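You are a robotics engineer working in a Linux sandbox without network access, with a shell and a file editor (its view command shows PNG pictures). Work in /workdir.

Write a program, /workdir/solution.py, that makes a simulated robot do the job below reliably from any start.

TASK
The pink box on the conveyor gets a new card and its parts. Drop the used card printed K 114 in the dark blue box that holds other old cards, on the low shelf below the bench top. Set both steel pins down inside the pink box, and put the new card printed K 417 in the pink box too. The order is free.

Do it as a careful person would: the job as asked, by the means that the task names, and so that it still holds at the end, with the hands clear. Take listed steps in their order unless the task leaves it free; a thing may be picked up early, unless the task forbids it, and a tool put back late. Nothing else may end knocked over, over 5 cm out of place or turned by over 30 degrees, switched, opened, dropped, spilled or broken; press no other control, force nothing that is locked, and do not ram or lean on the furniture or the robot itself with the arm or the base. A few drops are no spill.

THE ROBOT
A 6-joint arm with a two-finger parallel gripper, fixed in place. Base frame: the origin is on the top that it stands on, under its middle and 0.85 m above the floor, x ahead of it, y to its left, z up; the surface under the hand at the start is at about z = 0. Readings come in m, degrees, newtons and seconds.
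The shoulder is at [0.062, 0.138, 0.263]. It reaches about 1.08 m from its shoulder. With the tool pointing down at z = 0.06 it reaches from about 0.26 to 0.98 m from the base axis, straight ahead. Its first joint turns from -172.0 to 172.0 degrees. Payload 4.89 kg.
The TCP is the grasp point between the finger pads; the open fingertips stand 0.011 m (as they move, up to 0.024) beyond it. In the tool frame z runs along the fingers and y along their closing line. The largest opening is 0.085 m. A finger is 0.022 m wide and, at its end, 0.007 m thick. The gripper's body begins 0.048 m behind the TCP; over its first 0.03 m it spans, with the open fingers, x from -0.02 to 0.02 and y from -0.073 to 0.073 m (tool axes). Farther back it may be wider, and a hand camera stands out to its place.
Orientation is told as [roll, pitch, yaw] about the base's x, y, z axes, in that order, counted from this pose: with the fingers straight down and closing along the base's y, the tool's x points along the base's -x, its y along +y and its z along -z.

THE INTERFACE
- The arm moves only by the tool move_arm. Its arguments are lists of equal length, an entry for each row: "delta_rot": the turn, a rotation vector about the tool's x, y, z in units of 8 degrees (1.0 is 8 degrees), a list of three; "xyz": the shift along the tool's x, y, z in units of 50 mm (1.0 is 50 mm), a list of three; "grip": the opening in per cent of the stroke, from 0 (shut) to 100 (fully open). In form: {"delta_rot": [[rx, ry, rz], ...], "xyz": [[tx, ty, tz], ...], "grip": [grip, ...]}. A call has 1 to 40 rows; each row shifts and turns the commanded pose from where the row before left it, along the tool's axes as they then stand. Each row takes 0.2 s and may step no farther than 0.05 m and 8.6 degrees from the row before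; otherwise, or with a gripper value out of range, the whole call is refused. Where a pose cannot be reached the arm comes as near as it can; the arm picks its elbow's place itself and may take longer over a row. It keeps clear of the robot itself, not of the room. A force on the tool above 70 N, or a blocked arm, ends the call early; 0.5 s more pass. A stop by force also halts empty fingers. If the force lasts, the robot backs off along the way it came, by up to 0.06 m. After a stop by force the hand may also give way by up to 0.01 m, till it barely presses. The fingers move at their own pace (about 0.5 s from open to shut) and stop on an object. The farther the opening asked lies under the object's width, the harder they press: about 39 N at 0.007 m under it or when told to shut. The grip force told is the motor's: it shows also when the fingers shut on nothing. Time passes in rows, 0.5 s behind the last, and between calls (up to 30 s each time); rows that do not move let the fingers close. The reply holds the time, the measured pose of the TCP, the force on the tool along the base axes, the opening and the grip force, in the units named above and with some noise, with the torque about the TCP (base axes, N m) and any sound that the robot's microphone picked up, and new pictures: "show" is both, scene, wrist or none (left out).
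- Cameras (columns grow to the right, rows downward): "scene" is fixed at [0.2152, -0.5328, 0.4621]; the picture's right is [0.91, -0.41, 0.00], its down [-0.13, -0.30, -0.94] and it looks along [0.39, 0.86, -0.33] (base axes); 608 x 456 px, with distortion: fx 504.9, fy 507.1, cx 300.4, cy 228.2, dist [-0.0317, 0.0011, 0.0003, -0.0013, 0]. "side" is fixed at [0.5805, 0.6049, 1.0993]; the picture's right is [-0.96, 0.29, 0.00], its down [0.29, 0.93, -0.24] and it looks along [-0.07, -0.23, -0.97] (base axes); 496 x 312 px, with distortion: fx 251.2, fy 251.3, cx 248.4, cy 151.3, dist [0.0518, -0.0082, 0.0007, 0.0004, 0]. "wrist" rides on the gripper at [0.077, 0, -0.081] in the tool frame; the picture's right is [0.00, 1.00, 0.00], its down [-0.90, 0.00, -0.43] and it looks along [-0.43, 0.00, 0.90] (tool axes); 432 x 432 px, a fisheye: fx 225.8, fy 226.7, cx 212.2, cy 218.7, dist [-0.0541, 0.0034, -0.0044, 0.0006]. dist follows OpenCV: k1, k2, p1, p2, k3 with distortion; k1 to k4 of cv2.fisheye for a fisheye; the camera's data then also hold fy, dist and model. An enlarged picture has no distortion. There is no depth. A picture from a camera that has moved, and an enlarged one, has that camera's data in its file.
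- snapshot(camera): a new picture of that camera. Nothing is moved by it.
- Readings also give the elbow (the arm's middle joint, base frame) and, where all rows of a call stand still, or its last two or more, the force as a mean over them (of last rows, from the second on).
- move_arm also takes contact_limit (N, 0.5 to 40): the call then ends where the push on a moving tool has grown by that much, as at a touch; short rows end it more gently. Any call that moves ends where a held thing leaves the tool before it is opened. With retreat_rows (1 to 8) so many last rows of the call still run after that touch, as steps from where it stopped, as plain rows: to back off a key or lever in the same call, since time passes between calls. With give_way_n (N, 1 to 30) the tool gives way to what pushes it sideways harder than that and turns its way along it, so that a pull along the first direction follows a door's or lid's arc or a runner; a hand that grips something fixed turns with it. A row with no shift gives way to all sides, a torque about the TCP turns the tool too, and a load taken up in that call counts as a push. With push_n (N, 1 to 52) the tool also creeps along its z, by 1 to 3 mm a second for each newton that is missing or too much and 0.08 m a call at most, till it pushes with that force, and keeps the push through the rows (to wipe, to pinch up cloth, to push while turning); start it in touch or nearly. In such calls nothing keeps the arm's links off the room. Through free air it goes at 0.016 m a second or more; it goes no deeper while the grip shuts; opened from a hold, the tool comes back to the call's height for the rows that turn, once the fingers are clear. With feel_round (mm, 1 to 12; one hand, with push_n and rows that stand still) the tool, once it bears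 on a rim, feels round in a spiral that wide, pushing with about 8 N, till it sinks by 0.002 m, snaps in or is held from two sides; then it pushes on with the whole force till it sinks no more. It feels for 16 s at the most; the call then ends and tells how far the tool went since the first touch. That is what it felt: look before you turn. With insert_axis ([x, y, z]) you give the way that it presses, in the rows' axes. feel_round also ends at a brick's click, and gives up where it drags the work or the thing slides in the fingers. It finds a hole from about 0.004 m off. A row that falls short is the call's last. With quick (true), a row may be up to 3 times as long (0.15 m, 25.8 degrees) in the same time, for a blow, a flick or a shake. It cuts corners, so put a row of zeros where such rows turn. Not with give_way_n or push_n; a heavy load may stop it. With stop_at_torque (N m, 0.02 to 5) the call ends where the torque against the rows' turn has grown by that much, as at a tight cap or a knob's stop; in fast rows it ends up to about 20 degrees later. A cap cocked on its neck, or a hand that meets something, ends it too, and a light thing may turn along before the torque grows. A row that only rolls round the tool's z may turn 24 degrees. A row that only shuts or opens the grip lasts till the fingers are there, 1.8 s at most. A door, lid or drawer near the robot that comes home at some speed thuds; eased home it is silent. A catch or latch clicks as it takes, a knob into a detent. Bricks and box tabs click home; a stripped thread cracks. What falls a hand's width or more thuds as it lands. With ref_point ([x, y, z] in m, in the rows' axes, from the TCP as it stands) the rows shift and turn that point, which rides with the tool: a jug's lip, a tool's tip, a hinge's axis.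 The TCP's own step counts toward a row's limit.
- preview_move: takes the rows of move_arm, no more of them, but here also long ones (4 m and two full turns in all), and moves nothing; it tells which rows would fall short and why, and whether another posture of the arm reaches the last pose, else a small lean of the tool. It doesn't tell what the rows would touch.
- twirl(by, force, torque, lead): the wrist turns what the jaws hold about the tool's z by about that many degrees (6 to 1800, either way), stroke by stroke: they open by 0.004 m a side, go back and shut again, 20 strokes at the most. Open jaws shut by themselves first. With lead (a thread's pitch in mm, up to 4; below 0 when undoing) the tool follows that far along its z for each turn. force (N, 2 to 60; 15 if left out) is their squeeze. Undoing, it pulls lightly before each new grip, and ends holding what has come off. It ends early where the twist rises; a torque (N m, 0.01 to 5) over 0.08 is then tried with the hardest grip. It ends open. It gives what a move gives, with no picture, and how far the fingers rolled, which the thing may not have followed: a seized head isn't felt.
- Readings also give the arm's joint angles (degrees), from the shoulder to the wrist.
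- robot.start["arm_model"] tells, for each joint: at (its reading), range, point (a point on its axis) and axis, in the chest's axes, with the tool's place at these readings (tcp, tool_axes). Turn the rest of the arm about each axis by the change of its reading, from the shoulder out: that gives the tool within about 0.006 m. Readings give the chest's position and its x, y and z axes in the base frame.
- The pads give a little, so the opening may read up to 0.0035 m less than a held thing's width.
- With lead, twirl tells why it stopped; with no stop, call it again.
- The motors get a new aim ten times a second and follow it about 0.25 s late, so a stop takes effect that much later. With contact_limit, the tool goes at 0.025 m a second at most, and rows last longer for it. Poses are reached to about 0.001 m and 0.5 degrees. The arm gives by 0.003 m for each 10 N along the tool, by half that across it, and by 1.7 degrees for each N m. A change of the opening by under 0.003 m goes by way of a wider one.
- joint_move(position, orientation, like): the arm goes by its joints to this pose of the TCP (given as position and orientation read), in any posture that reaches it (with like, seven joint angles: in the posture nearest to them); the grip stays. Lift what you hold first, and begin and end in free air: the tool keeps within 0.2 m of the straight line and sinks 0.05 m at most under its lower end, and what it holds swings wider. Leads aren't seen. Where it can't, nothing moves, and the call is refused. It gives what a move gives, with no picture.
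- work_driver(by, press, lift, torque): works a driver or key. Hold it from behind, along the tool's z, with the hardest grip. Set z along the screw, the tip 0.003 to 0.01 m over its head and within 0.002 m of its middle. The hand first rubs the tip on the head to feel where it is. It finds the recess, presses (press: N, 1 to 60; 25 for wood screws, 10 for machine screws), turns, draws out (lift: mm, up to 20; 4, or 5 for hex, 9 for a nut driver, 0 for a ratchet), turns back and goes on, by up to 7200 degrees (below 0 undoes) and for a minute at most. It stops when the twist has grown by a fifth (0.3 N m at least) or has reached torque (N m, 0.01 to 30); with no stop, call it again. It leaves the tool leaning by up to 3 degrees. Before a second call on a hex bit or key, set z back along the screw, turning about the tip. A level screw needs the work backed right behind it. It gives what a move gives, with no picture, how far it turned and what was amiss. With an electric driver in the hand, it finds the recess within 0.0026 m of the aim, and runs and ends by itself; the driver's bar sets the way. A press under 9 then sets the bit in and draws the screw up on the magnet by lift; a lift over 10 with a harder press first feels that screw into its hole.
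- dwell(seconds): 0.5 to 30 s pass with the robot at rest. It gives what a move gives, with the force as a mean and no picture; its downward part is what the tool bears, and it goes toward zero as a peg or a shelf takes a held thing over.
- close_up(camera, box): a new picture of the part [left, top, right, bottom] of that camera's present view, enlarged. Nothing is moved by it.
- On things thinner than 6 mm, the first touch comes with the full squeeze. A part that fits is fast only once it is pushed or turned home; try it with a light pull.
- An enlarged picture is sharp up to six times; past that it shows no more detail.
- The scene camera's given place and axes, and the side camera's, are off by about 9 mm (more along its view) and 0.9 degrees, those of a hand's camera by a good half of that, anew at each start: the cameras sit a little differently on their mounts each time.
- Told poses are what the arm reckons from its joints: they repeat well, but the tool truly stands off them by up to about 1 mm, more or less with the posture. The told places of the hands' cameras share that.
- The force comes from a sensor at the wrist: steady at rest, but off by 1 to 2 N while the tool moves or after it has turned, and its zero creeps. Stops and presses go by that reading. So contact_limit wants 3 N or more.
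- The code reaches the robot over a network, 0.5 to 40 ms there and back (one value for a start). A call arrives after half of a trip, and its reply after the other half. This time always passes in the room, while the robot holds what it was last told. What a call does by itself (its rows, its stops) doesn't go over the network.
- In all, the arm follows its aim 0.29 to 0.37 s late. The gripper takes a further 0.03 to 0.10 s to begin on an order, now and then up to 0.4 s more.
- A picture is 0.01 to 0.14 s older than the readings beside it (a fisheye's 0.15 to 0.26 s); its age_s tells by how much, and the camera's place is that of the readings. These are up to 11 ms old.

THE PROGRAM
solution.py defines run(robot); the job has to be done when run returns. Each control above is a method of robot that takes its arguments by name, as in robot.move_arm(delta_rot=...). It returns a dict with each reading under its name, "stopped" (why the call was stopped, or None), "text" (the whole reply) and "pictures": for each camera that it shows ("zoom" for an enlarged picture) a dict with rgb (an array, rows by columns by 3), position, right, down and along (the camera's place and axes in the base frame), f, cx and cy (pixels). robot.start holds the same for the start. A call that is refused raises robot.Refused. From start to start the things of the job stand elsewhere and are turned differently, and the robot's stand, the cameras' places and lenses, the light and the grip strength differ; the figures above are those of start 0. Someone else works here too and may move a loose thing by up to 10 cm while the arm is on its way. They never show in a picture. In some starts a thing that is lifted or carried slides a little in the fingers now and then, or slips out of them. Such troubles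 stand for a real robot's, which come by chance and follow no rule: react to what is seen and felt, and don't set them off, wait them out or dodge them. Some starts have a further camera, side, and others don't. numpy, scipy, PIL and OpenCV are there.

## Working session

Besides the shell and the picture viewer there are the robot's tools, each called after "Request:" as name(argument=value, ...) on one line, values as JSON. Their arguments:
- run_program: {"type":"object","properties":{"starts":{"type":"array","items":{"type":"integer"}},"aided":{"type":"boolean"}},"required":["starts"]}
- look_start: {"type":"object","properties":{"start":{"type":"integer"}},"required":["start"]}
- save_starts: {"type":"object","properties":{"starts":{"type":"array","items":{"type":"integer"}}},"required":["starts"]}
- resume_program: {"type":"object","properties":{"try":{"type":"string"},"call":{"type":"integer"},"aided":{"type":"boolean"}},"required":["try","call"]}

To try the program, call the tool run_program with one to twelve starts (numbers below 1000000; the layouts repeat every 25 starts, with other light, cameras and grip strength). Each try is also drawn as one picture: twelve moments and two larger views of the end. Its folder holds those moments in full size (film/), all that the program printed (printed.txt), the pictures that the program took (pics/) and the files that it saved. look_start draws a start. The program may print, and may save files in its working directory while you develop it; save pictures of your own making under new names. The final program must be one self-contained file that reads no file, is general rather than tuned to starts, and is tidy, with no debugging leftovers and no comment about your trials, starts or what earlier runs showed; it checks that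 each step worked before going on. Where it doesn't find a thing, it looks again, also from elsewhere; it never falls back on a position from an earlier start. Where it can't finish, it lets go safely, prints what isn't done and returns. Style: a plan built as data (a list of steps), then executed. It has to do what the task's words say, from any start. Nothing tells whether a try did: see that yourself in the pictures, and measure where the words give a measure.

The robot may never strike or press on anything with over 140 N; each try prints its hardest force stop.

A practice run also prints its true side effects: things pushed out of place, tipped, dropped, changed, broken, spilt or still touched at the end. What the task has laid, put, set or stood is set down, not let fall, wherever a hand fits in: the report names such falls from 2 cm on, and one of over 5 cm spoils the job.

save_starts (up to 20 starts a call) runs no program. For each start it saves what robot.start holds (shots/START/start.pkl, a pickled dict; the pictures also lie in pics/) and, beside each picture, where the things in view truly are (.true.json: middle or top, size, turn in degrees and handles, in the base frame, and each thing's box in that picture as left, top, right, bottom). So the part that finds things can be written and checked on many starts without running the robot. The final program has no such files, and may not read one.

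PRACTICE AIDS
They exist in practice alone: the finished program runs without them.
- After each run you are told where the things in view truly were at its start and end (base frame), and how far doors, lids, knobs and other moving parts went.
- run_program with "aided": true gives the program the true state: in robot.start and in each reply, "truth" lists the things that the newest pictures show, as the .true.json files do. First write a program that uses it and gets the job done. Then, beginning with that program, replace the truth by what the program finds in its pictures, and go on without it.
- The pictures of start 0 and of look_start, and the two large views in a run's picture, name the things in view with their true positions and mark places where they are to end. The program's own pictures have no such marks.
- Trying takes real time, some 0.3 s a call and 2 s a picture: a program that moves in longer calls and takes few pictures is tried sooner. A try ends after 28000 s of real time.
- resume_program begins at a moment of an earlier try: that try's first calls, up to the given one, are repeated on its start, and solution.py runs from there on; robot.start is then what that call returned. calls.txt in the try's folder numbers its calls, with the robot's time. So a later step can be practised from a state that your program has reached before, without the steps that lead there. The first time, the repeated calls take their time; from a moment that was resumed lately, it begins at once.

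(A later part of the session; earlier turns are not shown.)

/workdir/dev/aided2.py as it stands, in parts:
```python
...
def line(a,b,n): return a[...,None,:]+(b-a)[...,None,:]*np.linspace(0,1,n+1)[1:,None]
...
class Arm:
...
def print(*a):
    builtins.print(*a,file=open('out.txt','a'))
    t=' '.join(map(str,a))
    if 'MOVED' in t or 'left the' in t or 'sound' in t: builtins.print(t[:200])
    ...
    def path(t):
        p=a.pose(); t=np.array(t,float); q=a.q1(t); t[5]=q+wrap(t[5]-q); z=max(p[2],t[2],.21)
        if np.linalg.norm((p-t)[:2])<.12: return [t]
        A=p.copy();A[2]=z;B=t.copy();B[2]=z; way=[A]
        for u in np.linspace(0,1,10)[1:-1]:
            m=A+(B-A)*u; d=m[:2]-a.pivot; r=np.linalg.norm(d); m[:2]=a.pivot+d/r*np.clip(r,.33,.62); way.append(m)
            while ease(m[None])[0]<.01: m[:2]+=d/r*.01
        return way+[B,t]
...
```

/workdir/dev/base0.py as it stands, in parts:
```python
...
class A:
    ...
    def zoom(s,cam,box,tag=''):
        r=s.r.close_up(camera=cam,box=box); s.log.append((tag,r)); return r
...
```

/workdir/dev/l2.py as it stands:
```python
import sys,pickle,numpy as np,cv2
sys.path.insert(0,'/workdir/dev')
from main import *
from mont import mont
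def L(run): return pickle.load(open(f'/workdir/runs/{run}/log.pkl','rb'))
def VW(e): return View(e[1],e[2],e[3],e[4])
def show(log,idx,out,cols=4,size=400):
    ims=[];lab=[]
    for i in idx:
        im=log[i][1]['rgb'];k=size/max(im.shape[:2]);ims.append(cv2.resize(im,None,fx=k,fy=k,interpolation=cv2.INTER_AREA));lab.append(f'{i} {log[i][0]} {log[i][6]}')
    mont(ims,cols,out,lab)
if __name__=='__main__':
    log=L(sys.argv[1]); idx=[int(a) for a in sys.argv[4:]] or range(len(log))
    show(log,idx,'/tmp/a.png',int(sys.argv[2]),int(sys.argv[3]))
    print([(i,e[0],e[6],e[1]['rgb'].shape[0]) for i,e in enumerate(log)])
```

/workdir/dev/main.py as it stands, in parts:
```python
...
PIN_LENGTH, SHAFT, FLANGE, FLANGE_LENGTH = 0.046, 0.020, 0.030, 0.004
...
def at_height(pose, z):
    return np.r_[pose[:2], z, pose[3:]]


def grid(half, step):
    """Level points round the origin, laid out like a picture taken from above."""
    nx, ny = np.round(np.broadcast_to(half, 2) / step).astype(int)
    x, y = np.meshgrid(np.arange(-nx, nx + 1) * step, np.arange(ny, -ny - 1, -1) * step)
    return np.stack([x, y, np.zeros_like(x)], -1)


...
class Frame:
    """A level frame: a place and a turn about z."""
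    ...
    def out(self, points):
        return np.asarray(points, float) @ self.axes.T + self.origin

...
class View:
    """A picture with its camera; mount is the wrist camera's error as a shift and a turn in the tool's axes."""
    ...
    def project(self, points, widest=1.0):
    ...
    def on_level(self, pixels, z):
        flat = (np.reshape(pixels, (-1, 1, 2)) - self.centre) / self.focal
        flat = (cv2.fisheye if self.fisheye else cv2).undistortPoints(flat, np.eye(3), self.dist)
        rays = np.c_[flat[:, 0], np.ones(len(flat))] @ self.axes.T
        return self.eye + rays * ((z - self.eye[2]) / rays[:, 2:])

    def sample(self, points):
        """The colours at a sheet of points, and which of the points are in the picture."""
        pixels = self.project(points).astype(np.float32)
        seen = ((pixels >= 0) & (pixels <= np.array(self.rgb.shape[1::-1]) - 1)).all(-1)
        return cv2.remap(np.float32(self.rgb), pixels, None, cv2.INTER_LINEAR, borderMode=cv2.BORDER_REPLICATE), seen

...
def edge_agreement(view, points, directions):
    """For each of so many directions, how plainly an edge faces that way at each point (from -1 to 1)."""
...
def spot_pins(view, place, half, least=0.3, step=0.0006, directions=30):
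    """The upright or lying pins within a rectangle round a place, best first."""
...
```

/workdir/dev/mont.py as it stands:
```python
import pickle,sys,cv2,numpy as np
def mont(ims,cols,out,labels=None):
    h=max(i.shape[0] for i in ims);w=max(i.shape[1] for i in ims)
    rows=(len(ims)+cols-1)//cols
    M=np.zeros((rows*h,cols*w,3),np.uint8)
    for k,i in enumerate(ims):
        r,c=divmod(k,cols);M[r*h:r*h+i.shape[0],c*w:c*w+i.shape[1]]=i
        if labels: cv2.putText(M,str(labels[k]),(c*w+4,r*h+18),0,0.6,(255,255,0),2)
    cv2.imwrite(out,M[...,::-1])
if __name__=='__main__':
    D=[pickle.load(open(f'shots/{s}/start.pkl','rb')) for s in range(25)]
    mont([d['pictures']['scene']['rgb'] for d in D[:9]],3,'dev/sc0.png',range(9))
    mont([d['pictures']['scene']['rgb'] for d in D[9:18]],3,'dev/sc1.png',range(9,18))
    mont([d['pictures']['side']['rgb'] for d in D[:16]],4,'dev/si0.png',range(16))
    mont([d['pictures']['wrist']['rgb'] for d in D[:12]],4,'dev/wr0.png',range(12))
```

```bash
cd /workdir && for d in runs/022_*; do echo == $d; sed -n '/STEP find the tray/,/STEP check/p' $d/out.txt | cut -c1-210 | grep -v 'spot_pins \[\]' | head -70; done
```

```text
== runs/022_start203
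STEP find the tray of pins 66 121.5
  66 match_box ('is_red', 0.73, 134, ([-6.2, 2.6, 17.0], -45.0)) 0.8s
STEP set the first pin in the pink box 66 121.5
  69 match_box ('is_red', 0.82, 136, ([-1.9, 3.0, 17.0], -45.0)) 0.4s
  71 spot_pins [(0.65, None, [0.5, 1.2, 0.0]), (0.56, None, [0.0, 0.7, 0.0])] 0.4s
  take 77 144.1 [0.6599, -0.5671, 0.0454, 0.0, -0.1, -44.0] 0.0192 30.1
  route 79 146.5 [[0.67, -0.64], [0.62, -0.48], [0.54, -0.34], [0.44, -0.22], [0.33, -0.13], [0.21, -0.05], [0.08, -0.0]]
  81 match_box ('is_pink', 0.85, 134, ([-2.1, 1.9, 74.0], -45.0)) 0.7s
  route 82 154.7 [[0.08, -0.0], [0.07, -0.0], [0.07, -0.01], [0.06, -0.01], [0.06, -0.01], [0.05, -0.01], [0.05, -0.01]]
  stop 84 161.6 stopped in row 4: the force on the tool changed by as much as was aske [0.658, 0.3115, 0.0492] [0.4, 0.9, 0.7] 0.0192 29.1 None
  89 spot_pins [(0.55, None, [-0.4, 1.0, 0.0])] 0.3s
STEP set the second pin in the pink box 89 166.9
  92 match_box ('is_red', 0.86, 134, ([-1.3, 0.2, 17.0], -45.0)) 0.4s
  94 spot_pins [(0.59, None, [-0.4, 0.9, 0.0])] 0.4s
  take 100 187.1 [0.6935, -0.6054, 0.0453, 0.1, 0.2, -46.1] 0.0196 30.2
  route 102 189.6 [[0.72, -0.64], [0.64, -0.48], [0.55, -0.34], [0.44, -0.23], [0.33, -0.13], [0.21, -0.06], [0.08, -0.0]]
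  104 match_box ('is_pink', 0.86, 134, ([-0.8, 1.2, 74.0], -45.0)) 0.7s
  route 105 198.1 [[0.08, 0.0], [0.07, -0.01], [0.07, -0.03], [0.06, -0.04], [0.06, -0.05], [0.05, -0.07], [0.05, -0.08]]
  stop 107 205.2 stopped in row 4: the force on the tool changed by as much as was aske [0.6126, 0.266, 0.0488] [0.6, 0.2, 0.5] 0.0192 30.1 None
  112 spot_pins [(0.56, None, [-0.1, 0.9, 0.0])] 0.3s
STEP check the pink box 112 210.5
== runs/022_start205
STEP find the tray of pins 69 121.4
  69 match_box ('is_red', 0.78, 0, ([-6.1, 0.9, 17.0], 0.0)) 0.8s
STEP set the first pin in the pink box 69 121.4
  72 match_box ('is_red', 0.86, 0, ([-3.0, -1.1, 17.0], 0.0)) 0.4s
  74 spot_pins [(0.57, None, [-0.2, -0.4, 0.0]), (0.54, None, [0.8, 0.2, 0.0])] 0.4s
  take 80 143.4 [0.8682, 0.1628, 0.045, -0.2, -0.2, 0.0] 0.0192 23.3
  route 82 145.9 [[0.67, -0.54], [0.6, -0.41], [0.51, -0.3], [0.41, -0.2], [0.31, -0.12], [0.2, -0.05], [0.08, 0.0]]
  84 match_box ('is_pink', 0.89, 0, ([-2.0, 0.8, 74.0], 0.0)) 0.7s
  route 85 153.4 [[0.08, 0.0], [0.07, -0.0], [0.07, -0.0], [0.06, -0.01], [0.06, -0.01], [0.05, -0.01], [0.04, -0.02]]
  stop 87 160.3 stopped in row 4: the force on the tool changed by as much as was aske [0.2448, 0.6846, 0.0474] [0.9, 0.0, 1.0] 0.0192 23.7 None
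  92 spot_pins [(0.54, None, [-0.2, -0.0, 0.0])] 0.3s
STEP set the second pin in the pink box 92 165.6
  95 match_box ('is_red', 0.86, 0, ([-0.9, -1.6, 17.0], 0.0)) 0.4s
  97 spot_pins [(0.53, None, [0.6, 0.4, 0.0])] 0.4s
  take 103 185.2 [0.9189, 0.1601, 0.0455, -0.5, 0.1, -0.2] 0.0196 23.7
  route 105 187.7 [[0.72, -0.54], [0.6, -0.42], [0.49, -0.32], [0.38, -0.23], [0.29, -0.15], [0.19, -0.07], [0.08, 0.0]]
  107 match_box ('is_pink', 0.88, 0, ([-0.7, 0.9, 74.0], 0.0)) 0.6s
  route 108 195.4 [[0.08, 0.0], [0.07, -0.01], [0.07, -0.03], [0.06, -0.04], [0.06, -0.05], [0.05, -0.07], [0.05, -0.08]]
  stop 110 202.6 stopped in row 4: the force on the tool changed by as much as was aske [0.2449, 0.6199, 0.045] [-0.5, 0.5, 0.9] 0.0196 23.6 None
  115 spot_pins [(0.54, None, [-0.8, 0.8, 0.0])] 0.3s
STEP check the pink box 115 207.8
```

```bash
cd /workdir && cat runs/021_start203/pics/181_zoom.json; echo; sed -n 148,168p runs/021_start203/calls.txt | paste -sd';'; sed -n 112,165p runs/021_start205/calls.txt | paste -sd';'; cat > dev/o1.py <<'E'
import sys,json,glob,pickle,cv2,numpy as np
sys.path.insert(0,'dev')
from main import *
def load(f,yaw,mount):
    p=json.load(open(f[:-3]+'json')); p['rgb']=cv2.imread(f)[...,::-1].copy()
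    return View(p,np.array([0,0,0,0,0,yaw]),0.085,mount)
if __name__=='__main__':
    mount=pickle.load(open('runs/022_start203/log.pkl','rb'))[-1][4]
    for f in sorted(glob.glob('runs/021_start203/pics/*zoom.png')):
        n=int(f.split('/')[-1][:3])
        if not 135<n<290: continue
        v=load(f,-45,mount); c=v.on_level(v.centre,0)[0]
        e=v.eye.copy(); e[2]=0; place=Frame(Frame(e,-45).out([0.02,0,0]),-45)
        half=0.1 if v.focal[0]/len(v.rgb)<1.6 else 0.035
        print(n,place.origin.round(3)[:2],half,[(p.middle.round(3)[:2].tolist(),p.heading,round(float(p.likeness),2)) for p in spot_pins(v,place,half,0.2)[:3]])
E
python dev/o1.py
```

```text
{"position": [0.7074, -0.4353, 0.321], "right": [0.7015, 0.7127, 0.0004], "down": [0.643, -0.6333, 0.4307], "along": [0.3072, -0.3019, -0.9025], "f": 937.9, "cx": 239.8, "cy": 335.0, "age_s": 0.181}
148 248.4 s close_up;149 249.8 s preview_move;150 251.0 s move_arm;151 252.0 s dwell;152 252.1 s close_up;153 252.4 s preview_move;154 255.3 s move_arm;155 262.9 s move_arm;156 264.4 s move_arm;157 265.5 s move_arm;158 267.0 s move_arm;159 269.6 s move_arm;160 269.7 s preview_move;161 272.7 s move_arm;162 272.8 s preview_move;163 275.7 s move_arm;164 275.7 s snapshot;165 277.2 s dwell;166 277.2 s close_up;167 277.8 s preview_move;168 280.8 s move_arm
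112 197.4 s move_arm;113 203.7 s move_arm;114 205.1 s move_arm;115 206.8 s move_arm;116 208.2 s move_arm;117 210.6 s move_arm;118 213.7 s move_arm;119 213.8 s preview_move;120 215.0 s move_arm;121 215.0 s snapshot;122 216.5 s dwell;123 216.6 s close_up;124 217.1 s preview_move;125 221.3 s move_arm;126 228.0 s move_arm;127 230.2 s move_arm;128 230.3 s preview_move;129 236.8 s move_arm;130 243.4 s move_arm;131 245.6 s move_arm;132 248.7 s move_arm;133 248.8 s preview_move;134 252.4 s move_arm;135 252.5 s snapshot;136 254.0 s dwell;137 254.0 s close_up;138 254.6 s preview_move;139 258.8 s move_arm;140 265.4 s move_arm;141 267.6 s move_arm;142 267.8 s preview_move;143 274.2 s move_arm;144 280.8 s move_arm;145 283.1 s move_arm;146 286.1 s move_arm;147 286.2 s preview_move;148 289.9 s move_arm;149 289.9 s snapshot;150 291.4 s dwell;151 291.4 s close_up;152 292.0 s preview_move;153 295.8 s move_arm;154 302.4 s move_arm;155 304.7 s move_arm;156 304.8 s preview_move;157 311.2 s move_arm;158 317.9 s move_arm;159 320.1 s move_arm;160 323.2 s move_arm;161 323.3 s preview_move;162 328.3 s move_arm;163 329.3 s dwell;164 329.4 s close_up;165 332.7 s preview_move
137 [ 0.773 -0.247] 0.1 [([0.768, -0.247], 225.0, 0.22), ([0.793, -0.256], 231.0, 0.21)]
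142 [ 0.867 -0.149] 0.1 [([0.886, -0.133], 69.0, 0.22)]
146 [ 0.751 -0.404] 0.1 []
151 [ 0.641 -0.152] 0.1 [([0.571, -0.081], 93.0, 0.31), ([0.716, -0.139], 219.0, 0.26), ([0.675, -0.092], 135.0, 0.23)]
155 [ 0.571 -0.084] 0.035 []
159 [ 0.717 -0.134] 0.035 [([0.721, -0.133], 225.0, 0.23)]
164 [ 0.646 -0.406] 0.1 []
168 [ 0.844 -0.184] 0.1 []
172 [ 0.769 -0.024] 0.1 [([0.753, -0.008], 45.0, 0.2)]
177 [ 0.715 -0.472] 0.1 [([0.781, -0.511], 93.0, 0.45), ([0.703, -0.512], -45.0, 0.22)]
181 [ 0.723 -0.447] 0.035 []
197 [ 0.667 -0.536] 0.1 [([0.702, -0.512], -45.0, 0.22), ([0.648, -0.565], -45.0, 0.2)]
201 [ 0.771 -0.248] 0.1 [([0.767, -0.247], 225.0, 0.24)]
205 [ 0.644 -0.405] 0.1 [([0.746, -0.446], 225.0, 0.4), ([0.636, -0.379], 45.0, 0.2)]
209 [ 0.748 -0.412] 0.035 [([0.749, -0.448], 39.0, 0.35)]
214 [ 0.642 -0.152] 0.1 [([0.573, -0.08], 93.0, 0.31), ([0.714, -0.138], 225.0, 0.25), ([0.655, -0.132], 225.0, 0.23)]
218 [ 0.57  -0.083] 0.035 [([0.59, -0.074], 213.0, 0.21)]
222 [ 0.867 -0.149] 0.1 [([0.854, -0.157], -45.0, 0.2)]
226 [ 0.749 -0.403] 0.1 [([0.777, -0.419], 219.0, 0.22)]
231 [ 0.517 -0.279] 0.1 [([0.572, -0.195], -45.0, 0.22), ([0.477, -0.183], 303.0, 0.22), ([0.514, -0.249], 243.0, 0.22)]
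235 [ 0.845 -0.185] 0.1 []
239 [ 0.714 -0.472] 0.1 [([0.749, -0.448], 225.0, 0.45), ([0.703, -0.512], -45.0, 0.22)]
244 [ 0.749 -0.414] 0.035 [([0.749, -0.448], 39.0, 0.33)]
248 [ 0.681 -0.504] 0.035 []
252 [ 0.769 -0.022] 0.1 [([0.786, -0.043], 45.0, 0.2)]
256 [ 0.519 -0.534] 0.1 []
261 [ 0.514 -0.025] 0.1 [([0.503, 0.062], 189.0, 0.36), ([0.499, -0.018], 93.0, 0.36), ([0.506, 0.015], 261.0, 0.28)]
265 [ 0.502 -0.015] 0.035 [([0.499, -0.013], 87.0, 0.35), ([0.5, 0.02], 261.0, 0.29)]
269 [0.504 0.066] 0.035 [([0.5, 0.027], 87.0, 0.35), ([0.501, 0.06], 261.0, 0.3)]
273 [ 0.873 -0.021] 0.1 [([0.838, -0.01], 45.0, 0.22)]
278 [ 0.39  -0.407] 0.1 []
282 [ 0.389 -0.154] 0.1 [([0.438, -0.082], 93.0, 0.39)]
286 [ 0.439 -0.077] 0.035 [([0.449, -0.044], 87.0, 0.38), ([0.457, -0.105], 267.0, 0.21)]
```

```bash
cd /workdir && cat dev/ds.py; ls dev; ls runs | cut -c1-3 | uniq -c | paste -sd' '; du -sh runs; nproc; df -h /workdir | tail -1
```

```text
import sys,glob; sys.path.insert(0,'/workdir/dev')
from l2 import *
def samples(pats=('015_*',)):
    S=[]
    for pat in pats:
      for d in sorted(glob.glob('/workdir/runs/'+pat)):
        log=L(d.split('/')[-1]); k=[i for i,e in enumerate(log) if e[0]=='note_the_way']
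        if not k: continue
        for i,e in enumerate(log):
            if i>k[0] and e[0]=='look_down_on':
                v=VW(e); c=v.on_level(np.array([216.,216]),0.012)[0]
                S.append((d.split('/')[-1],i,v,c,e[5].get('steel pin',[])))
    return S
if __name__=='__main__':
    S=samples(sys.argv[1:]); ims=[];lab=[]
    for n,(d,i,v,c,T) in enumerate(S):
        ims.append(np.uint8(v.sample(c+grid(0.05,0.0005))[0])); t=min(T,key=lambda t:np.linalg.norm(t['centre']-c)) if T else dict(yaw=0,tilt=0); lab.append(f"{n} y{t['yaw']:.0f} t{t['tilt']}")
    mont(ims,7,'/tmp/a.png',lab)
a.png
aided.py
aided2.py
b.png
base0.py
ds.py
geo.py
harness.py
l2.py
lg.py
main.py
main_v1.py
main_v2.py
mk.sh
mont.py
o1.py
per.py
plan0.py
pm.py
pp.py
sc0.png
sc1.png
si0.png
sm.sh
summ.py
t1.py
t10.py
t2.py
t3.py
t4.py
t5.py
t6.py
t7.py
t8.py
t9.py
t9.txt
wr0.png
x1.py
x2.py
xs.sh
      1 003       1 004       1 005       1 006       1 007       2 008       1 009       3 010      12 011       6 012       2 013       6 014       3 015       6 016       4 017       1 018       1 019      10 020      10 021       2 022
2.1G	runs
2
/dev/vda        252G  3.5G   78G   5% /
```

```bash
cd /workdir && cat dev/l2.py; cat > dev/o2.py <<'E'
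import sys,glob,pickle; sys.path.insert(0,'/workdir/dev')
from l2 import *
def build(pats):
    S=[]
    for pat in pats:
      for d in sorted(glob.glob('/workdir/runs/'+pat)):
        try: log=pickle.load(open(d+'/log.pkl','rb'))
        except Exception: continue
        seen={}
        for i,e in enumerate(log):
            if e[1].get('model')=='fisheye': continue
            v=VW(e)
            for t in e[5].get('steel pin',[]):
                c=np.array(t['centre']); px=v.project(c+np.array([[.03,.03,0],[-.03,-.03,0],[.03,-.03,0],[-.03,.03,0]]))
                if t['tilt']<10 or px.min()<0 or px.max()>len(v.rgb) or not -0.02<c[2]<0.04: continue
                key=tuple(c.round(2)); seen[key]=seen.get(key,0)+1
                if seen[key]<=2: S.append((d.split('/')[-1],i,e[1],e[2],e[3],e[4],t))
    return S
if __name__=='__main__':
    S=build(sys.argv[1:]); pickle.dump(S,open('/tmp/pins.pkl','wb')); print(len(S)); print(S[0][-1])
E
python dev/o2.py '01[5-9]_*' '020_*'
```

```text
import sys,pickle,numpy as np,cv2
sys.path.insert(0,'/workdir/dev')
from main import *
from mont import mont
def L(run): return pickle.load(open(f'/workdir/runs/{run}/log.pkl','rb'))
def VW(e): return View(e[1],e[2],e[3],e[4])
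def show(log,idx,out,cols=4,size=400):
    ims=[];lab=[]
    for i in idx:
        im=log[i][1]['rgb'];k=size/max(im.shape[:2]);ims.append(cv2.resize(im,None,fx=k,fy=k,interpolation=cv2.INTER_AREA));lab.append(f'{i} {log[i][0]} {log[i][6]}')
    mont(ims,cols,out,lab)
if __name__=='__main__':
    log=L(sys.argv[1]); idx=[int(a) for a in sys.argv[4:]] or range(len(log))
    show(log,idx,'/tmp/a.png',int(sys.argv[2]),int(sys.argv[3]))
    print([(i,e[0],e[6],e[1]['rgb'].shape[0]) for i,e in enumerate(log)])
50
{'name': 'steel pin', 'centre': [0.905, 0.17, 0.013], 'size': [0.03, 0.03, 0.046], 'yaw': 39.0, 'tilt': 97, 'foot_top_z': [-0.005, 0.031]}
```

```bash
cd /workdir && cat > dev/o3.py <<'E'
import sys,pickle; sys.path.insert(0,'/workdir/dev')
from l2 import *
S=pickle.load(open('/tmp/pins.pkl','rb')); ims=[];lab=[];R=[]
for n,(d,i,pic,pose,op,mount,t) in enumerate(S):
    v=View(pic,pose,op,mount); c=np.array(t['centre'])
    pins=spot_pins(v,Frame(at_height(c,0.002 if c[2]>0.008 else -0.013)),0.03,0.1)
    im=np.uint8(v.sample(c+grid(0.04,0.0005))[0]).copy()
    if pins:
        p=pins[0]; e=(p.middle-c)[:2]; q=(80+e*[1,-1]/0.0005)
        h=np.radians(p.heading or 0); u=np.array([np.cos(h),-np.sin(h)])*46
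        cv2.arrowedLine(im,tuple(int(a) for a in q-u),tuple(int(a) for a in q+u),(0,255,0),1)
        lab.append(f"{n} {p.likeness:.2f} {1e3*np.linalg.norm(e):.0f} z{c[2]*1e3:.0f}"); R.append((p.likeness,1e3*np.linalg.norm(e)))
    else: lab.append(f'{n} -')
    ims.append(im)
R=np.array(R); print(np.percentile(R,[10,25,50,75,90],axis=0).round(2).T)
mont(ims,10,'/tmp/a.png',lab)
E
python dev/o3.py
```

```text
[[ 0.3   0.34  0.38  0.44  0.47]
 [ 1.34  2.4   3.6   5.31 15.33]]
```

View /tmp/a.png

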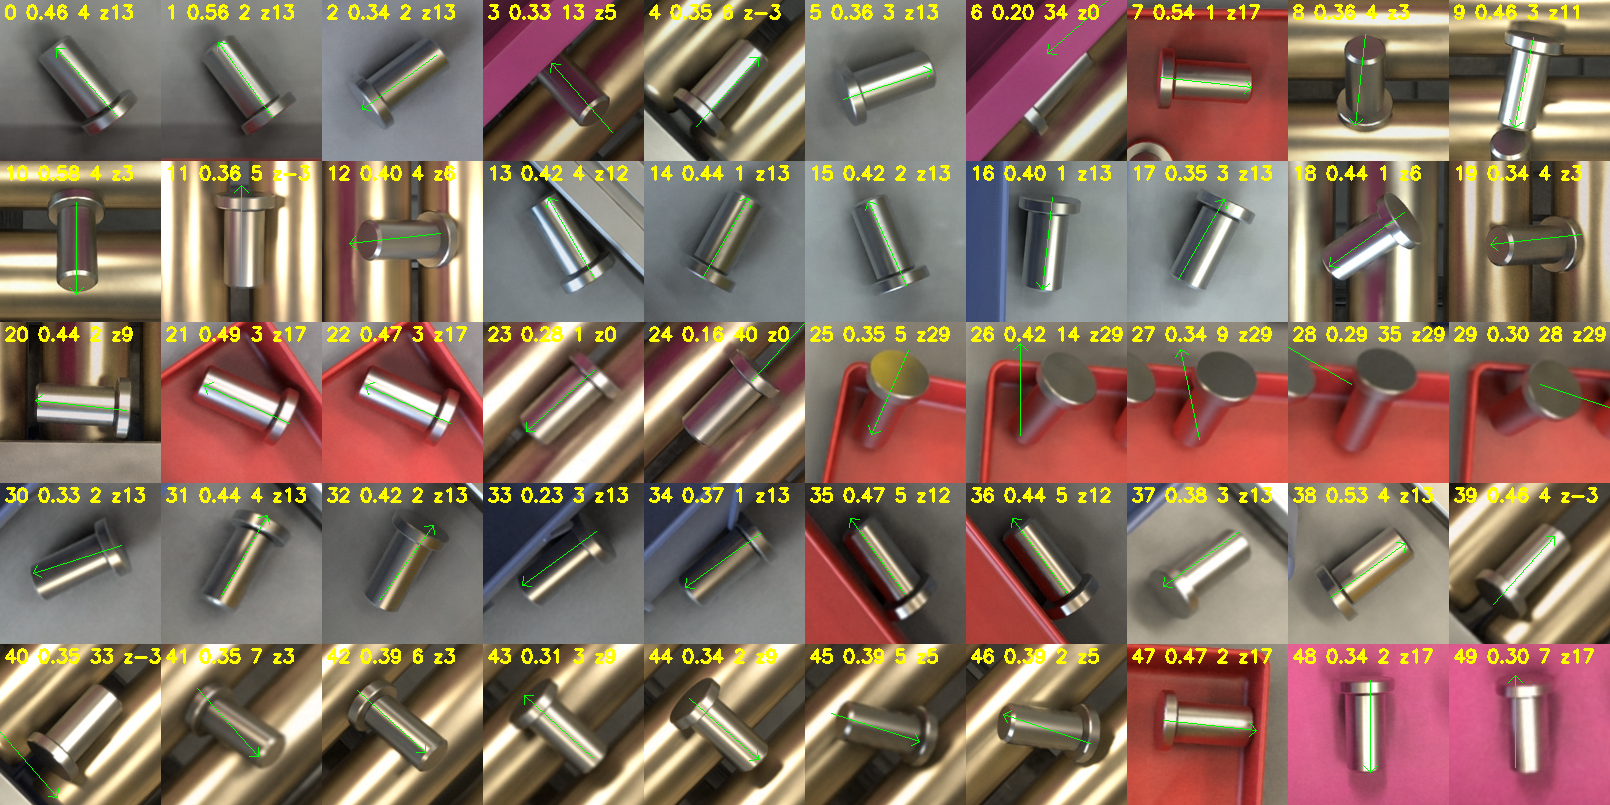

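```bash
cd /workdir && cat > /tmp/v.py <<'E'
import sys,pickle; sys.path.insert(0,'/workdir/dev')
from l2 import *
S=pickle.load(open('/tmp/pins.pkl','rb')); ims=[]
for n in (7,21,47,48,16,20):
    d,i,pic,pose,op,mount,t=S[n]; v=View(pic,pose,op,mount); c=np.array(t['centre'])
    im=np.uint8(v.sample(c+grid(0.035,0.00016))[0]).copy()
    for k in range(-30,31,5):
        x=int(219+k/0.16); cv2.line(im,(x,215),(x,223),(0,255,0),1); cv2.line(im,(215,x),(223,x),(0,255,0),1)
    ims.append(im); print(n,t,(v.eye-c).round(3))
mont(ims,3,'/tmp/a.png',['']*6)
E
python /tmp/v.py
```

```text
7 {'name': 'steel pin', 'centre': [0.116, -0.771, 0.017], 'size': [0.03, 0.03, 0.046], 'yaw': -105.0, 'tilt': 97, 'foot_top_z': [-0.007, 0.04]} [-0.004  0.042  0.295]
21 {'name': 'steel pin', 'centre': [0.706, -0.531, 0.017], 'size': [0.03, 0.03, 0.046], 'yaw': 60.0, 'tilt': 97, 'foot_top_z': [-0.007, 0.04]} [-0.073 -0.016  0.309]
47 {'name': 'steel pin', 'centre': [0.193, -0.719, 0.017], 'size': [0.03, 0.03, 0.046], 'yaw': -102.0, 'tilt': 97, 'foot_top_z': [-0.007, 0.041]} [-0.048 -0.057  0.303]
48 {'name': 'steel pin', 'centre': [0.569, -0.096, 0.017], 'size': [0.03, 0.03, 0.046], 'yaw': 171.0, 'tilt': 97, 'foot_top_z': [-0.007, 0.041]} [-0.001  0.013  0.298]
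16 {'name': 'steel pin', 'centre': [0.771, 0.323, 0.013], 'size': [0.03, 0.03, 0.046], 'yaw': -12.0, 'tilt': 97, 'foot_top_z': [-0.011, 0.037]} [-0.067  0.024  0.305]
20 {'name': 'steel pin', 'centre': [0.391, 0.532, 0.009], 'size': [0.03, 0.03, 0.046], 'yaw': 101.0, 'tilt': 94, 'foot_top_z': [-0.01, 0.029]} [-0.025  0.009  0.308]
```

View /tmp/a.png

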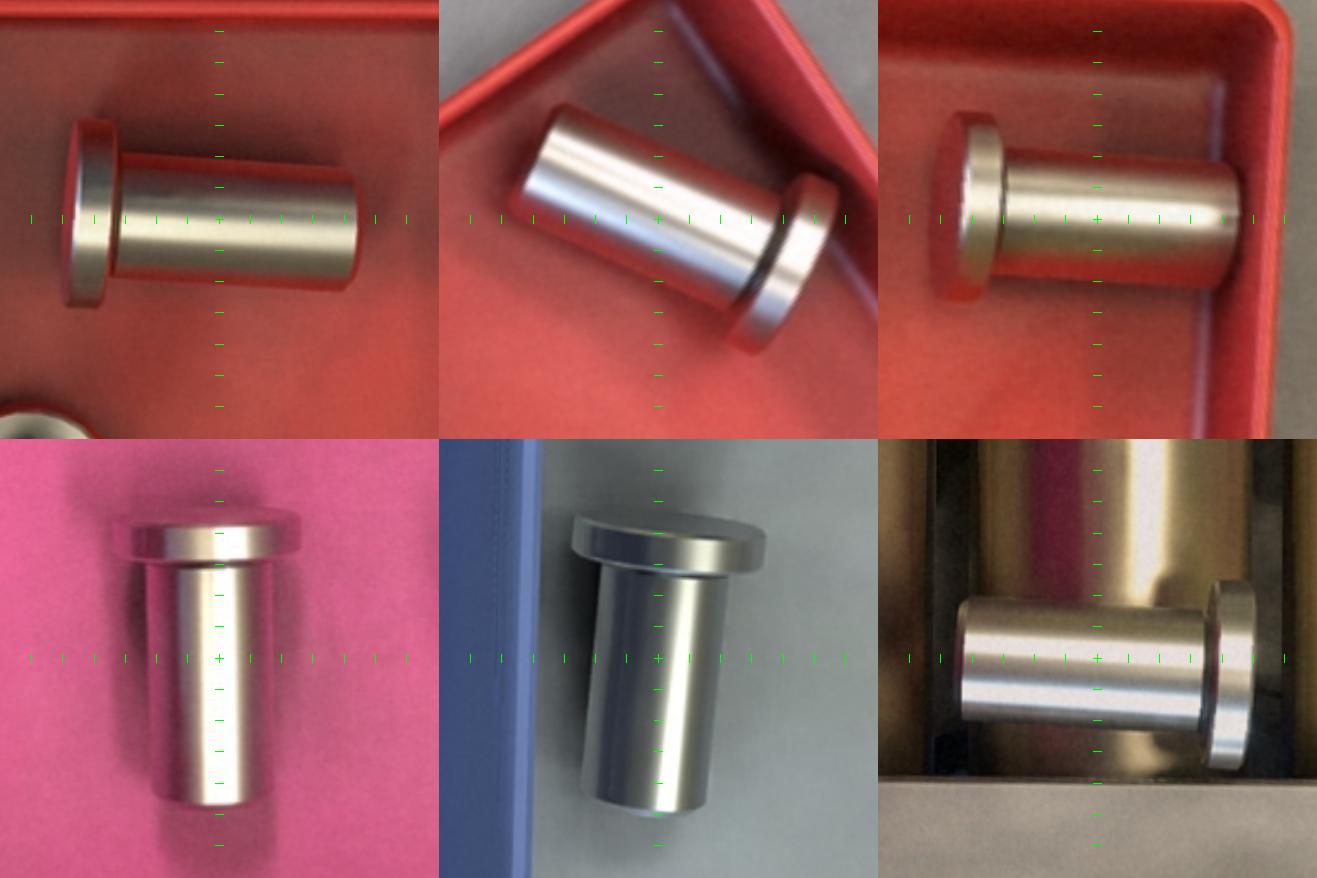

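```bash
cd /workdir && cat > dev/o4.py <<'E'
import sys,pickle,time; sys.path.insert(0,'/workdir/dev')
from l2 import *
import main
FL=0.006
P=dict(tilts=(40,50,60,70,80,90,99,108,118,130),wmin=0.5,stripes=True,lower=True,short=True,tipr=0.009,hs=6)
def shapes():
    across=np.linspace(-0.92,0.92,14); bulge=np.sqrt(1-across**2); ones=np.ones(14)
    for tilt in np.radians(P['tilts']):
        s,c=np.sin(tilt),np.cos(tilt)
        tip,neck,foot=s*(PIN_LENGTH/2-np.array([0.0005,PIN_LENGTH-FL,PIN_LENGTH]))
        rims=[(tip,P['tipr']),(neck,FLANGE/2),(foot,FLANGE/2)]
        if P['lower'] and abs(c)>0.3: rims+=[(tip,-P['tipr']) if c>0 else (foot,-FLANGE/2)]
        edges=[(x+r*(1j*across-c*bulge),bulge-1j*c*across) for x,r in rims]
        for side in (-1j,1j):
            pts=np.linspace(neck,tip,16)[1:-1]+side*SHAFT/2
            if P['short']: pts=np.r_[np.linspace(neck,tip,12)[1:-1]+side*SHAFT/2,np.linspace(foot,neck,6)[1:-1]+side*FLANGE/2]
            edges.append((pts,side*ones))
        if P['stripes']:
            a=np.tile([-0.5,0.15,-0.3,0.5,-0.15,0.3,0.65],2)
            edges.append((np.linspace(neck+0.002,tip-0.002,14)+SHAFT/2*(1j*a-c*np.sqrt(1-a*a)),1j*ones))
        for h in range(0,360,P['hs']):
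            t=np.exp(1j*np.radians(h)); yield (h,np.degrees(tilt)),[(t*p,t*n) for p,n in edges]
def spot(view,c,half,step=0.0006,directions=30):
    pad=round(0.032/step); sheet=c+grid(half+pad*step,step)
    f=edge_agreement(view,sheet,directions); mid=sheet[pad:-pad,pad:-pad]; R,C,_=mid.shape; best=(-1,)
    for h,edges in SH:
        fits=np.zeros((len(edges),R,C),np.float32)
        for fit,(p,n) in zip(fits,edges):
            for i,j,k in np.round(np.c_[pad-p.imag/step,pad+p.real/step,np.angle(n)/np.pi*directions]).astype(int):
                fit+=f[k%directions][i:i+R,j:j+C]
            fit/=len(p)
        sc=(1-P['wmin'])*fits.mean(0)+P['wmin']*fits.min(0)
        if sc.max()>best[0]: best=(sc.max(),mid.reshape(-1,3)[sc.argmax()],h)
    return best
S=pickle.load(open('/tmp/pins.pkl','rb'))
def ev(show=False,**kw):
    global SH
    old=dict(P); P.update(kw); SH=list(shapes()); ims=[];lab=[];R=[];t0=time.time()
    for n,(d,i,pic,pose,op,mount,t) in enumerate(S):
        v=View(pic,pose,op,mount); c=np.array(t['centre'])
        l,m,(h,tilt)=spot(v,at_height(c,0.015 if c[2]>0.0115 else 0.002),0.03)
        e=(m-c)[:2]; q=(80+e*[1,-1]/0.0005); u=np.array([np.cos(np.radians(h)),-np.sin(np.radians(h))])*46*np.sin(np.radians(tilt))
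        im=np.uint8(v.sample(c+grid(0.04,0.0005))[0]).copy()
        cv2.arrowedLine(im,tuple(int(a) for a in q-u),tuple(int(a) for a in q+u),(0,255,0),1)
        lab.append(f"{n} {l:.2f} {1e3*np.linalg.norm(e):.0f} t{tilt:.0f}"); R.append((l,1e3*np.linalg.norm(e))); ims.append(im)
    R=np.array(R); print(kw,np.percentile(R,[10,25,50,75,90],axis=0).round(2).T.tolist(),(R[:,1]>5).sum(),round(time.time()-t0))
    if show: mont(ims,10,'/tmp/a.png',lab)
    P.update(old)
if __name__=='__main__':
    ev(True); ev(stripes=False); ev(lower=False); ev(short=False); ev(wmin=0.25); ev(tipr=0.0098)
E
python dev/o4.py
```

```text
{} [[0.25, 0.29, 0.36, 0.43, 0.49], [0.85, 1.34, 2.54, 3.98, 6.61]] 6 15
{'stripes': False} [[0.27, 0.29, 0.35, 0.43, 0.5], [0.85, 1.34, 2.58, 4.25, 8.69]] 10 12
{'lower': False} [[0.26, 0.3, 0.36, 0.43, 0.49], [0.85, 1.34, 2.28, 3.84, 4.35]] 4 14
{'short': False} [[0.27, 0.3, 0.37, 0.43, 0.51], [1.16, 1.7, 3.0, 4.71, 7.31]] 10 15
{'wmin': 0.25} [[0.3, 0.34, 0.4, 0.47, 0.52], [0.85, 1.34, 2.54, 3.65, 6.76]] 6 15
{'tipr': 0.0098} [[0.25, 0.28, 0.35, 0.42, 0.48], [0.85, 1.34, 2.47, 3.84, 8.08]] 8 14
```

View /tmp/a.png

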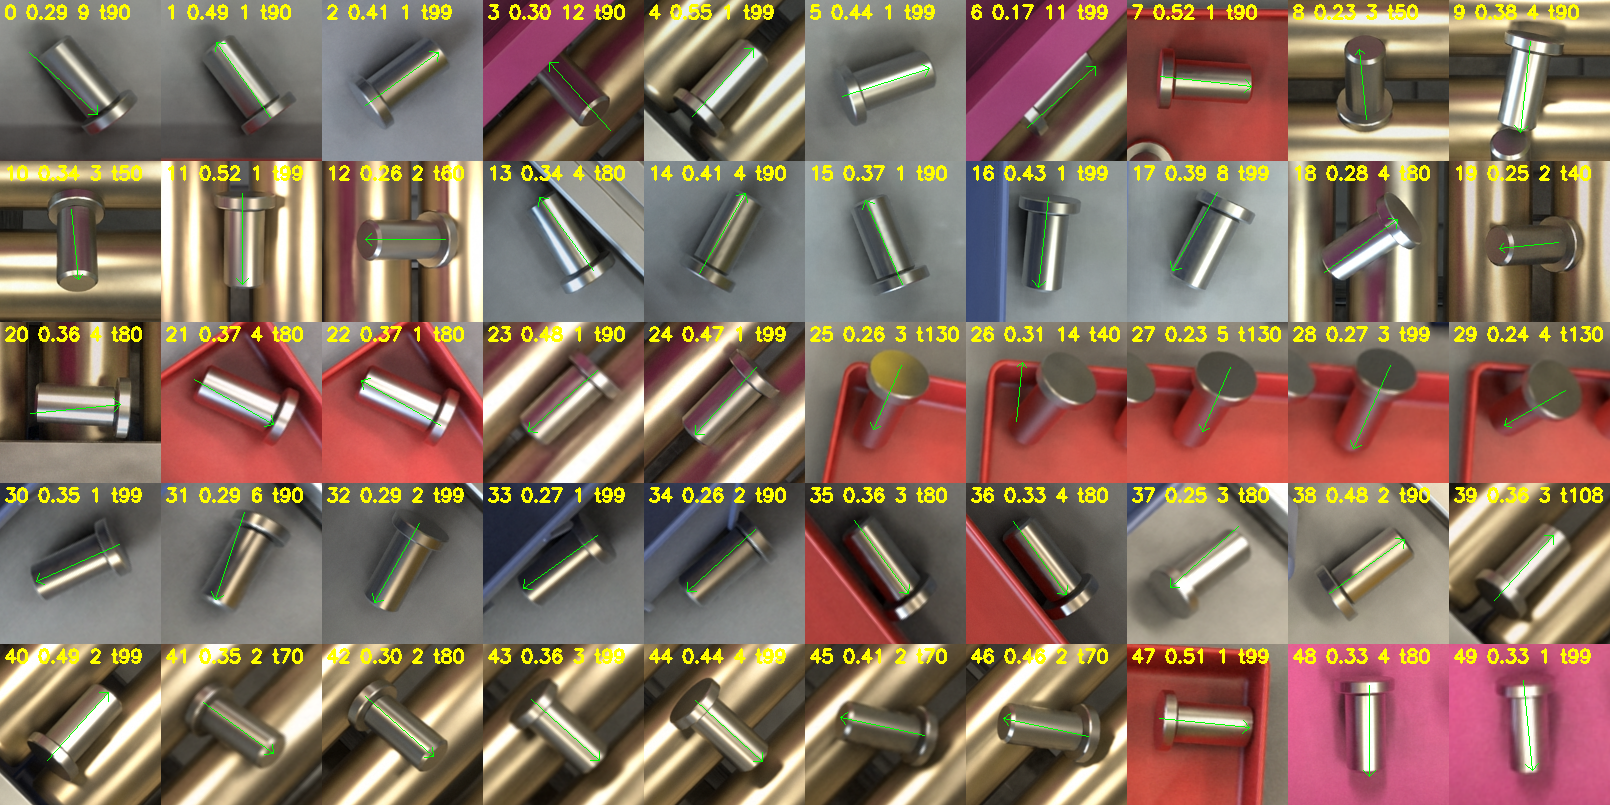

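```bash
cd /workdir && cat > dev/o5.py <<'E'
import sys,pickle,time; sys.path.insert(0,'/workdir/dev')
from l2 import *
P=dict(tilts=(40,50,60,70,80,90,99,108,118,130),wmin=0.3,stripes=1,short=4,tipr=0.009,hs=6,scale=1.0,tipin=0.0005,ac=0.92,blur=1.2,loc=0.3,eps=0.001,lo=-1,off=20,tens=0,sh=0,facing=0,FL=0.006,void=0)
def shapes():
    across=np.linspace(-P['ac'],P['ac'],14); bulge=np.sqrt(1-across**2); ones=np.ones(14)
    for tilt in np.radians(P['tilts']):
        s,c=np.sin(tilt),np.cos(tilt)
        tip,neck,foot=P['scale']*s*(PIN_LENGTH/2-np.array([P['tipin'],PIN_LENGTH-P['FL'],PIN_LENGTH]))
        rims=[(tip,P['tipr']),(neck,FLANGE/2),(foot,FLANGE/2)]
        edges=[(x+r*(1j*across-c*bulge),bulge-1j*c*across) for x,r in rims]
        if P['sh']: edges=[(p[k],n[k]) for p,n in edges for k in (slice(7),slice(7,14))]
        for side in (-1j,1j):
            k=P['short']
            pts=np.r_[np.linspace(neck,tip,16-k)[1:-1]+side*SHAFT/2,np.linspace(foot,neck,k+2)[1:-1]+side*FLANGE/2]
            edges.append((pts,side*ones))
        for _ in range(P['stripes']):
            a=np.tile([-0.5,0.15,-0.3,0.5,-0.15,0.3,0.65],2)*(1-2*_)
            edges.append((np.linspace(neck+0.002,tip-0.002,14)+SHAFT/2*(1j*a-c*np.sqrt(1-a*a)),1j*ones))
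        for h in range(0,360,P['hs']):
            t=np.exp(1j*np.radians(h)); yield (h,np.degrees(tilt)),[(t*p,t*n) for p,n in edges]
def agree(view,points,directions):
    rgb, seen = view.sample(points)
    down, right = np.gradient(cv2.GaussianBlur(np.log(rgb + P['off']), (0, 0), P['blur']), axis=(0, 1))
    doubled = (right - 1j * down) ** 2
    strength = np.abs(doubled).sum(-1)
    field = seen * doubled.sum(-1) / (strength + P['loc'] * cv2.GaussianBlur(strength, (0, 0), 5) + P['eps'])
    F=[np.maximum(np.float32((field * np.exp(-2j * np.pi * k / directions)).real),P['lo']) for k in range(directions)]
    return [cv2.GaussianBlur(f,(0,0),P['tens']) for f in F] if P['tens'] else F
def spot(view,c,half,step=0.0006,directions=30):
    pad=round(0.032/step); g=grid(half+pad*step,step)
    if P['facing']: g=g@Rotation.align_vectors([view.eye-c],[[0,0,1]])[0].as_matrix().T
    sheet=c+g
    f=agree(view,sheet,directions); mid=sheet[pad:-pad,pad:-pad]; R,C,_=mid.shape; best=(-1,)
    for h,edges in SH:
        fits=np.zeros((len(edges),R,C),np.float32)
        for fit,(p,n) in zip(fits,edges):
            for i,j,k in np.round(np.c_[pad-p.imag/step,pad+p.real/step,np.angle(n)/np.pi*directions]).astype(int).tolist():
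                fit+=f[k%directions][i:i+R,j:j+C]
            fit/=len(p)
        sc=(1-P['wmin'])*fits.mean(0)+P['wmin']*fits.min(0)
        if sc.max()>best[0]: best=(sc.max(),mid.reshape(-1,3)[sc.argmax()],h)
    return best
S=[s for n,s in enumerate(pickle.load(open('/tmp/pins.pkl','rb'))) if n not in (3,6)]
def ev(show=False,**kw):
    global SH
    old=dict(P); P.update(kw); SH=list(shapes()); ims=[];lab=[];R=[];t0=time.time()
    for n,(d,i,pic,pose,op,mount,t) in enumerate(S):
        v=View(pic,pose,op,mount); c=np.array(t['centre'])
        l,m,(h,tilt)=spot(v,at_height(c,0.015 if c[2]>0.0115 else 0.002),0.02)
        e=(m-c)[:2]; q=(80+e*[1,-1]/0.0005); u=np.array([np.cos(np.radians(h)),-np.sin(np.radians(h))])*46*np.sin(np.radians(tilt))
        im=np.uint8(v.sample(c+grid(0.04,0.0005))[0]).copy()
        cv2.arrowedLine(im,tuple(int(a) for a in q-u),tuple(int(a) for a in q+u),(0,255,0),1)
        lab.append(f"{n} {l:.2f} {1e3*np.linalg.norm(e):.0f} t{tilt:.0f}"); R.append((l,1e3*np.linalg.norm(e))); ims.append(im)
    R=np.array(R); print(kw,'like',np.percentile(R[:,0],[10,50]).round(2),'err',np.minimum(R[:,1],8).mean().round(2),(R[:,1]>3.5).sum(),(R[:,1]>6).sum(),flush=True)
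    if show: mont(ims,10,'/tmp/a.png',lab)
    P.update(old)
if __name__=='__main__':
    ev()
    for kw in [dict(scale=1.03),dict(tipin=0.0015),dict(tipin=0),dict(ac=0.98),dict(blur=0.8),dict(loc=0.05),dict(eps=0.0003,loc=0.1),dict(lo=0),dict(tens=1),dict(sh=1),dict(facing=1),dict(stripes=2),dict(hs=3),dict(short=6),dict(FL=0.0068),dict(wmin=0)]: ev(**kw)
E
python dev/o5.py
```

```text
{} like [0.31 0.4 ] err 2.57 14 3
{'scale': 1.03} like [0.33 0.42] err 2.32 10 2
{'tipin': 0.0015} like [0.29 0.37] err 3.35 15 7
{'tipin': 0} like [0.31 0.41] err 2.62 12 4
{'ac': 0.98} like [0.3  0.38] err 2.95 16 6
{'blur': 0.8} like [0.33 0.41] err 2.59 12 4
{'loc': 0.05} like [0.38 0.49] err 2.54 11 2
{'eps': 0.0003, 'loc': 0.1} like [0.38 0.48] err 2.54 11 2
{'lo': 0} like [0.38 0.45] err 2.62 13 5
{'tens': 1} like [0.26 0.35] err 2.71 14 3
{'sh': 1} like [0.29 0.38] err 2.44 10 1
{'facing': 1} like [0.31 0.43] err 2.33 10 3
{'stripes': 2} like [0.31 0.4 ] err 2.42 12 2
{'hs': 3} like [0.31 0.41] err 2.6 12 3
{'short': 6} like [0.3 0.4] err 2.76 13 4
{'FL': 0.0068} like [0.3  0.38] err 2.98 16 3
{'wmin': 0} like [0.39 0.46] err 2.74 13 5
```

```bash
cd /workdir && cat > /tmp/v.py <<'E'
import sys; sys.path.insert(0,'dev')
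from o5 import *
P.update(scale=1.03,sh=1,facing=1,stripes=2,loc=0.1)
ev(True)
for kw in [dict(facing=0),dict(FL=0.0052),dict(ac=0.85),dict(scale=1.05),dict(short=2),dict(short=0),dict(wmin=0.5),dict(wmin=0.15),dict(blur=0.8),dict(blur=1.6),dict(stripes=1),dict(tipr=0.008),dict(tipr=0.01),dict(off=60)]: ev(**kw)
E
python /tmp/v.py
```

```text
{} like [0.36 0.47] err 2.44 11 1
{'facing': 0} like [0.37 0.46] err 2.26 9 2
{'FL': 0.0052} like [0.34 0.46] err 2.41 9 2
{'ac': 0.85} like [0.37 0.48] err 2.25 8 1
{'scale': 1.05} like [0.36 0.46] err 2.46 8 1
{'short': 2} like [0.38 0.48] err 2.41 11 2
{'short': 0} like [0.39 0.49] err 2.57 15 3
{'wmin': 0.5} like [0.32 0.44] err 2.32 10 1
{'wmin': 0.15} like [0.42 0.51] err 2.38 10 2
{'blur': 0.8} like [0.38 0.5 ] err 2.21 9 1
{'blur': 1.6} like [0.33 0.44] err 2.43 11 3
{'stripes': 1} like [0.37 0.47] err 2.33 9 2
{'tipr': 0.008} like [0.37 0.47] err 2.34 11 1
{'tipr': 0.01} like [0.35 0.46] err 2.41 10 1
{'off': 60} like [0.34 0.45] err 2.36 10 2
```

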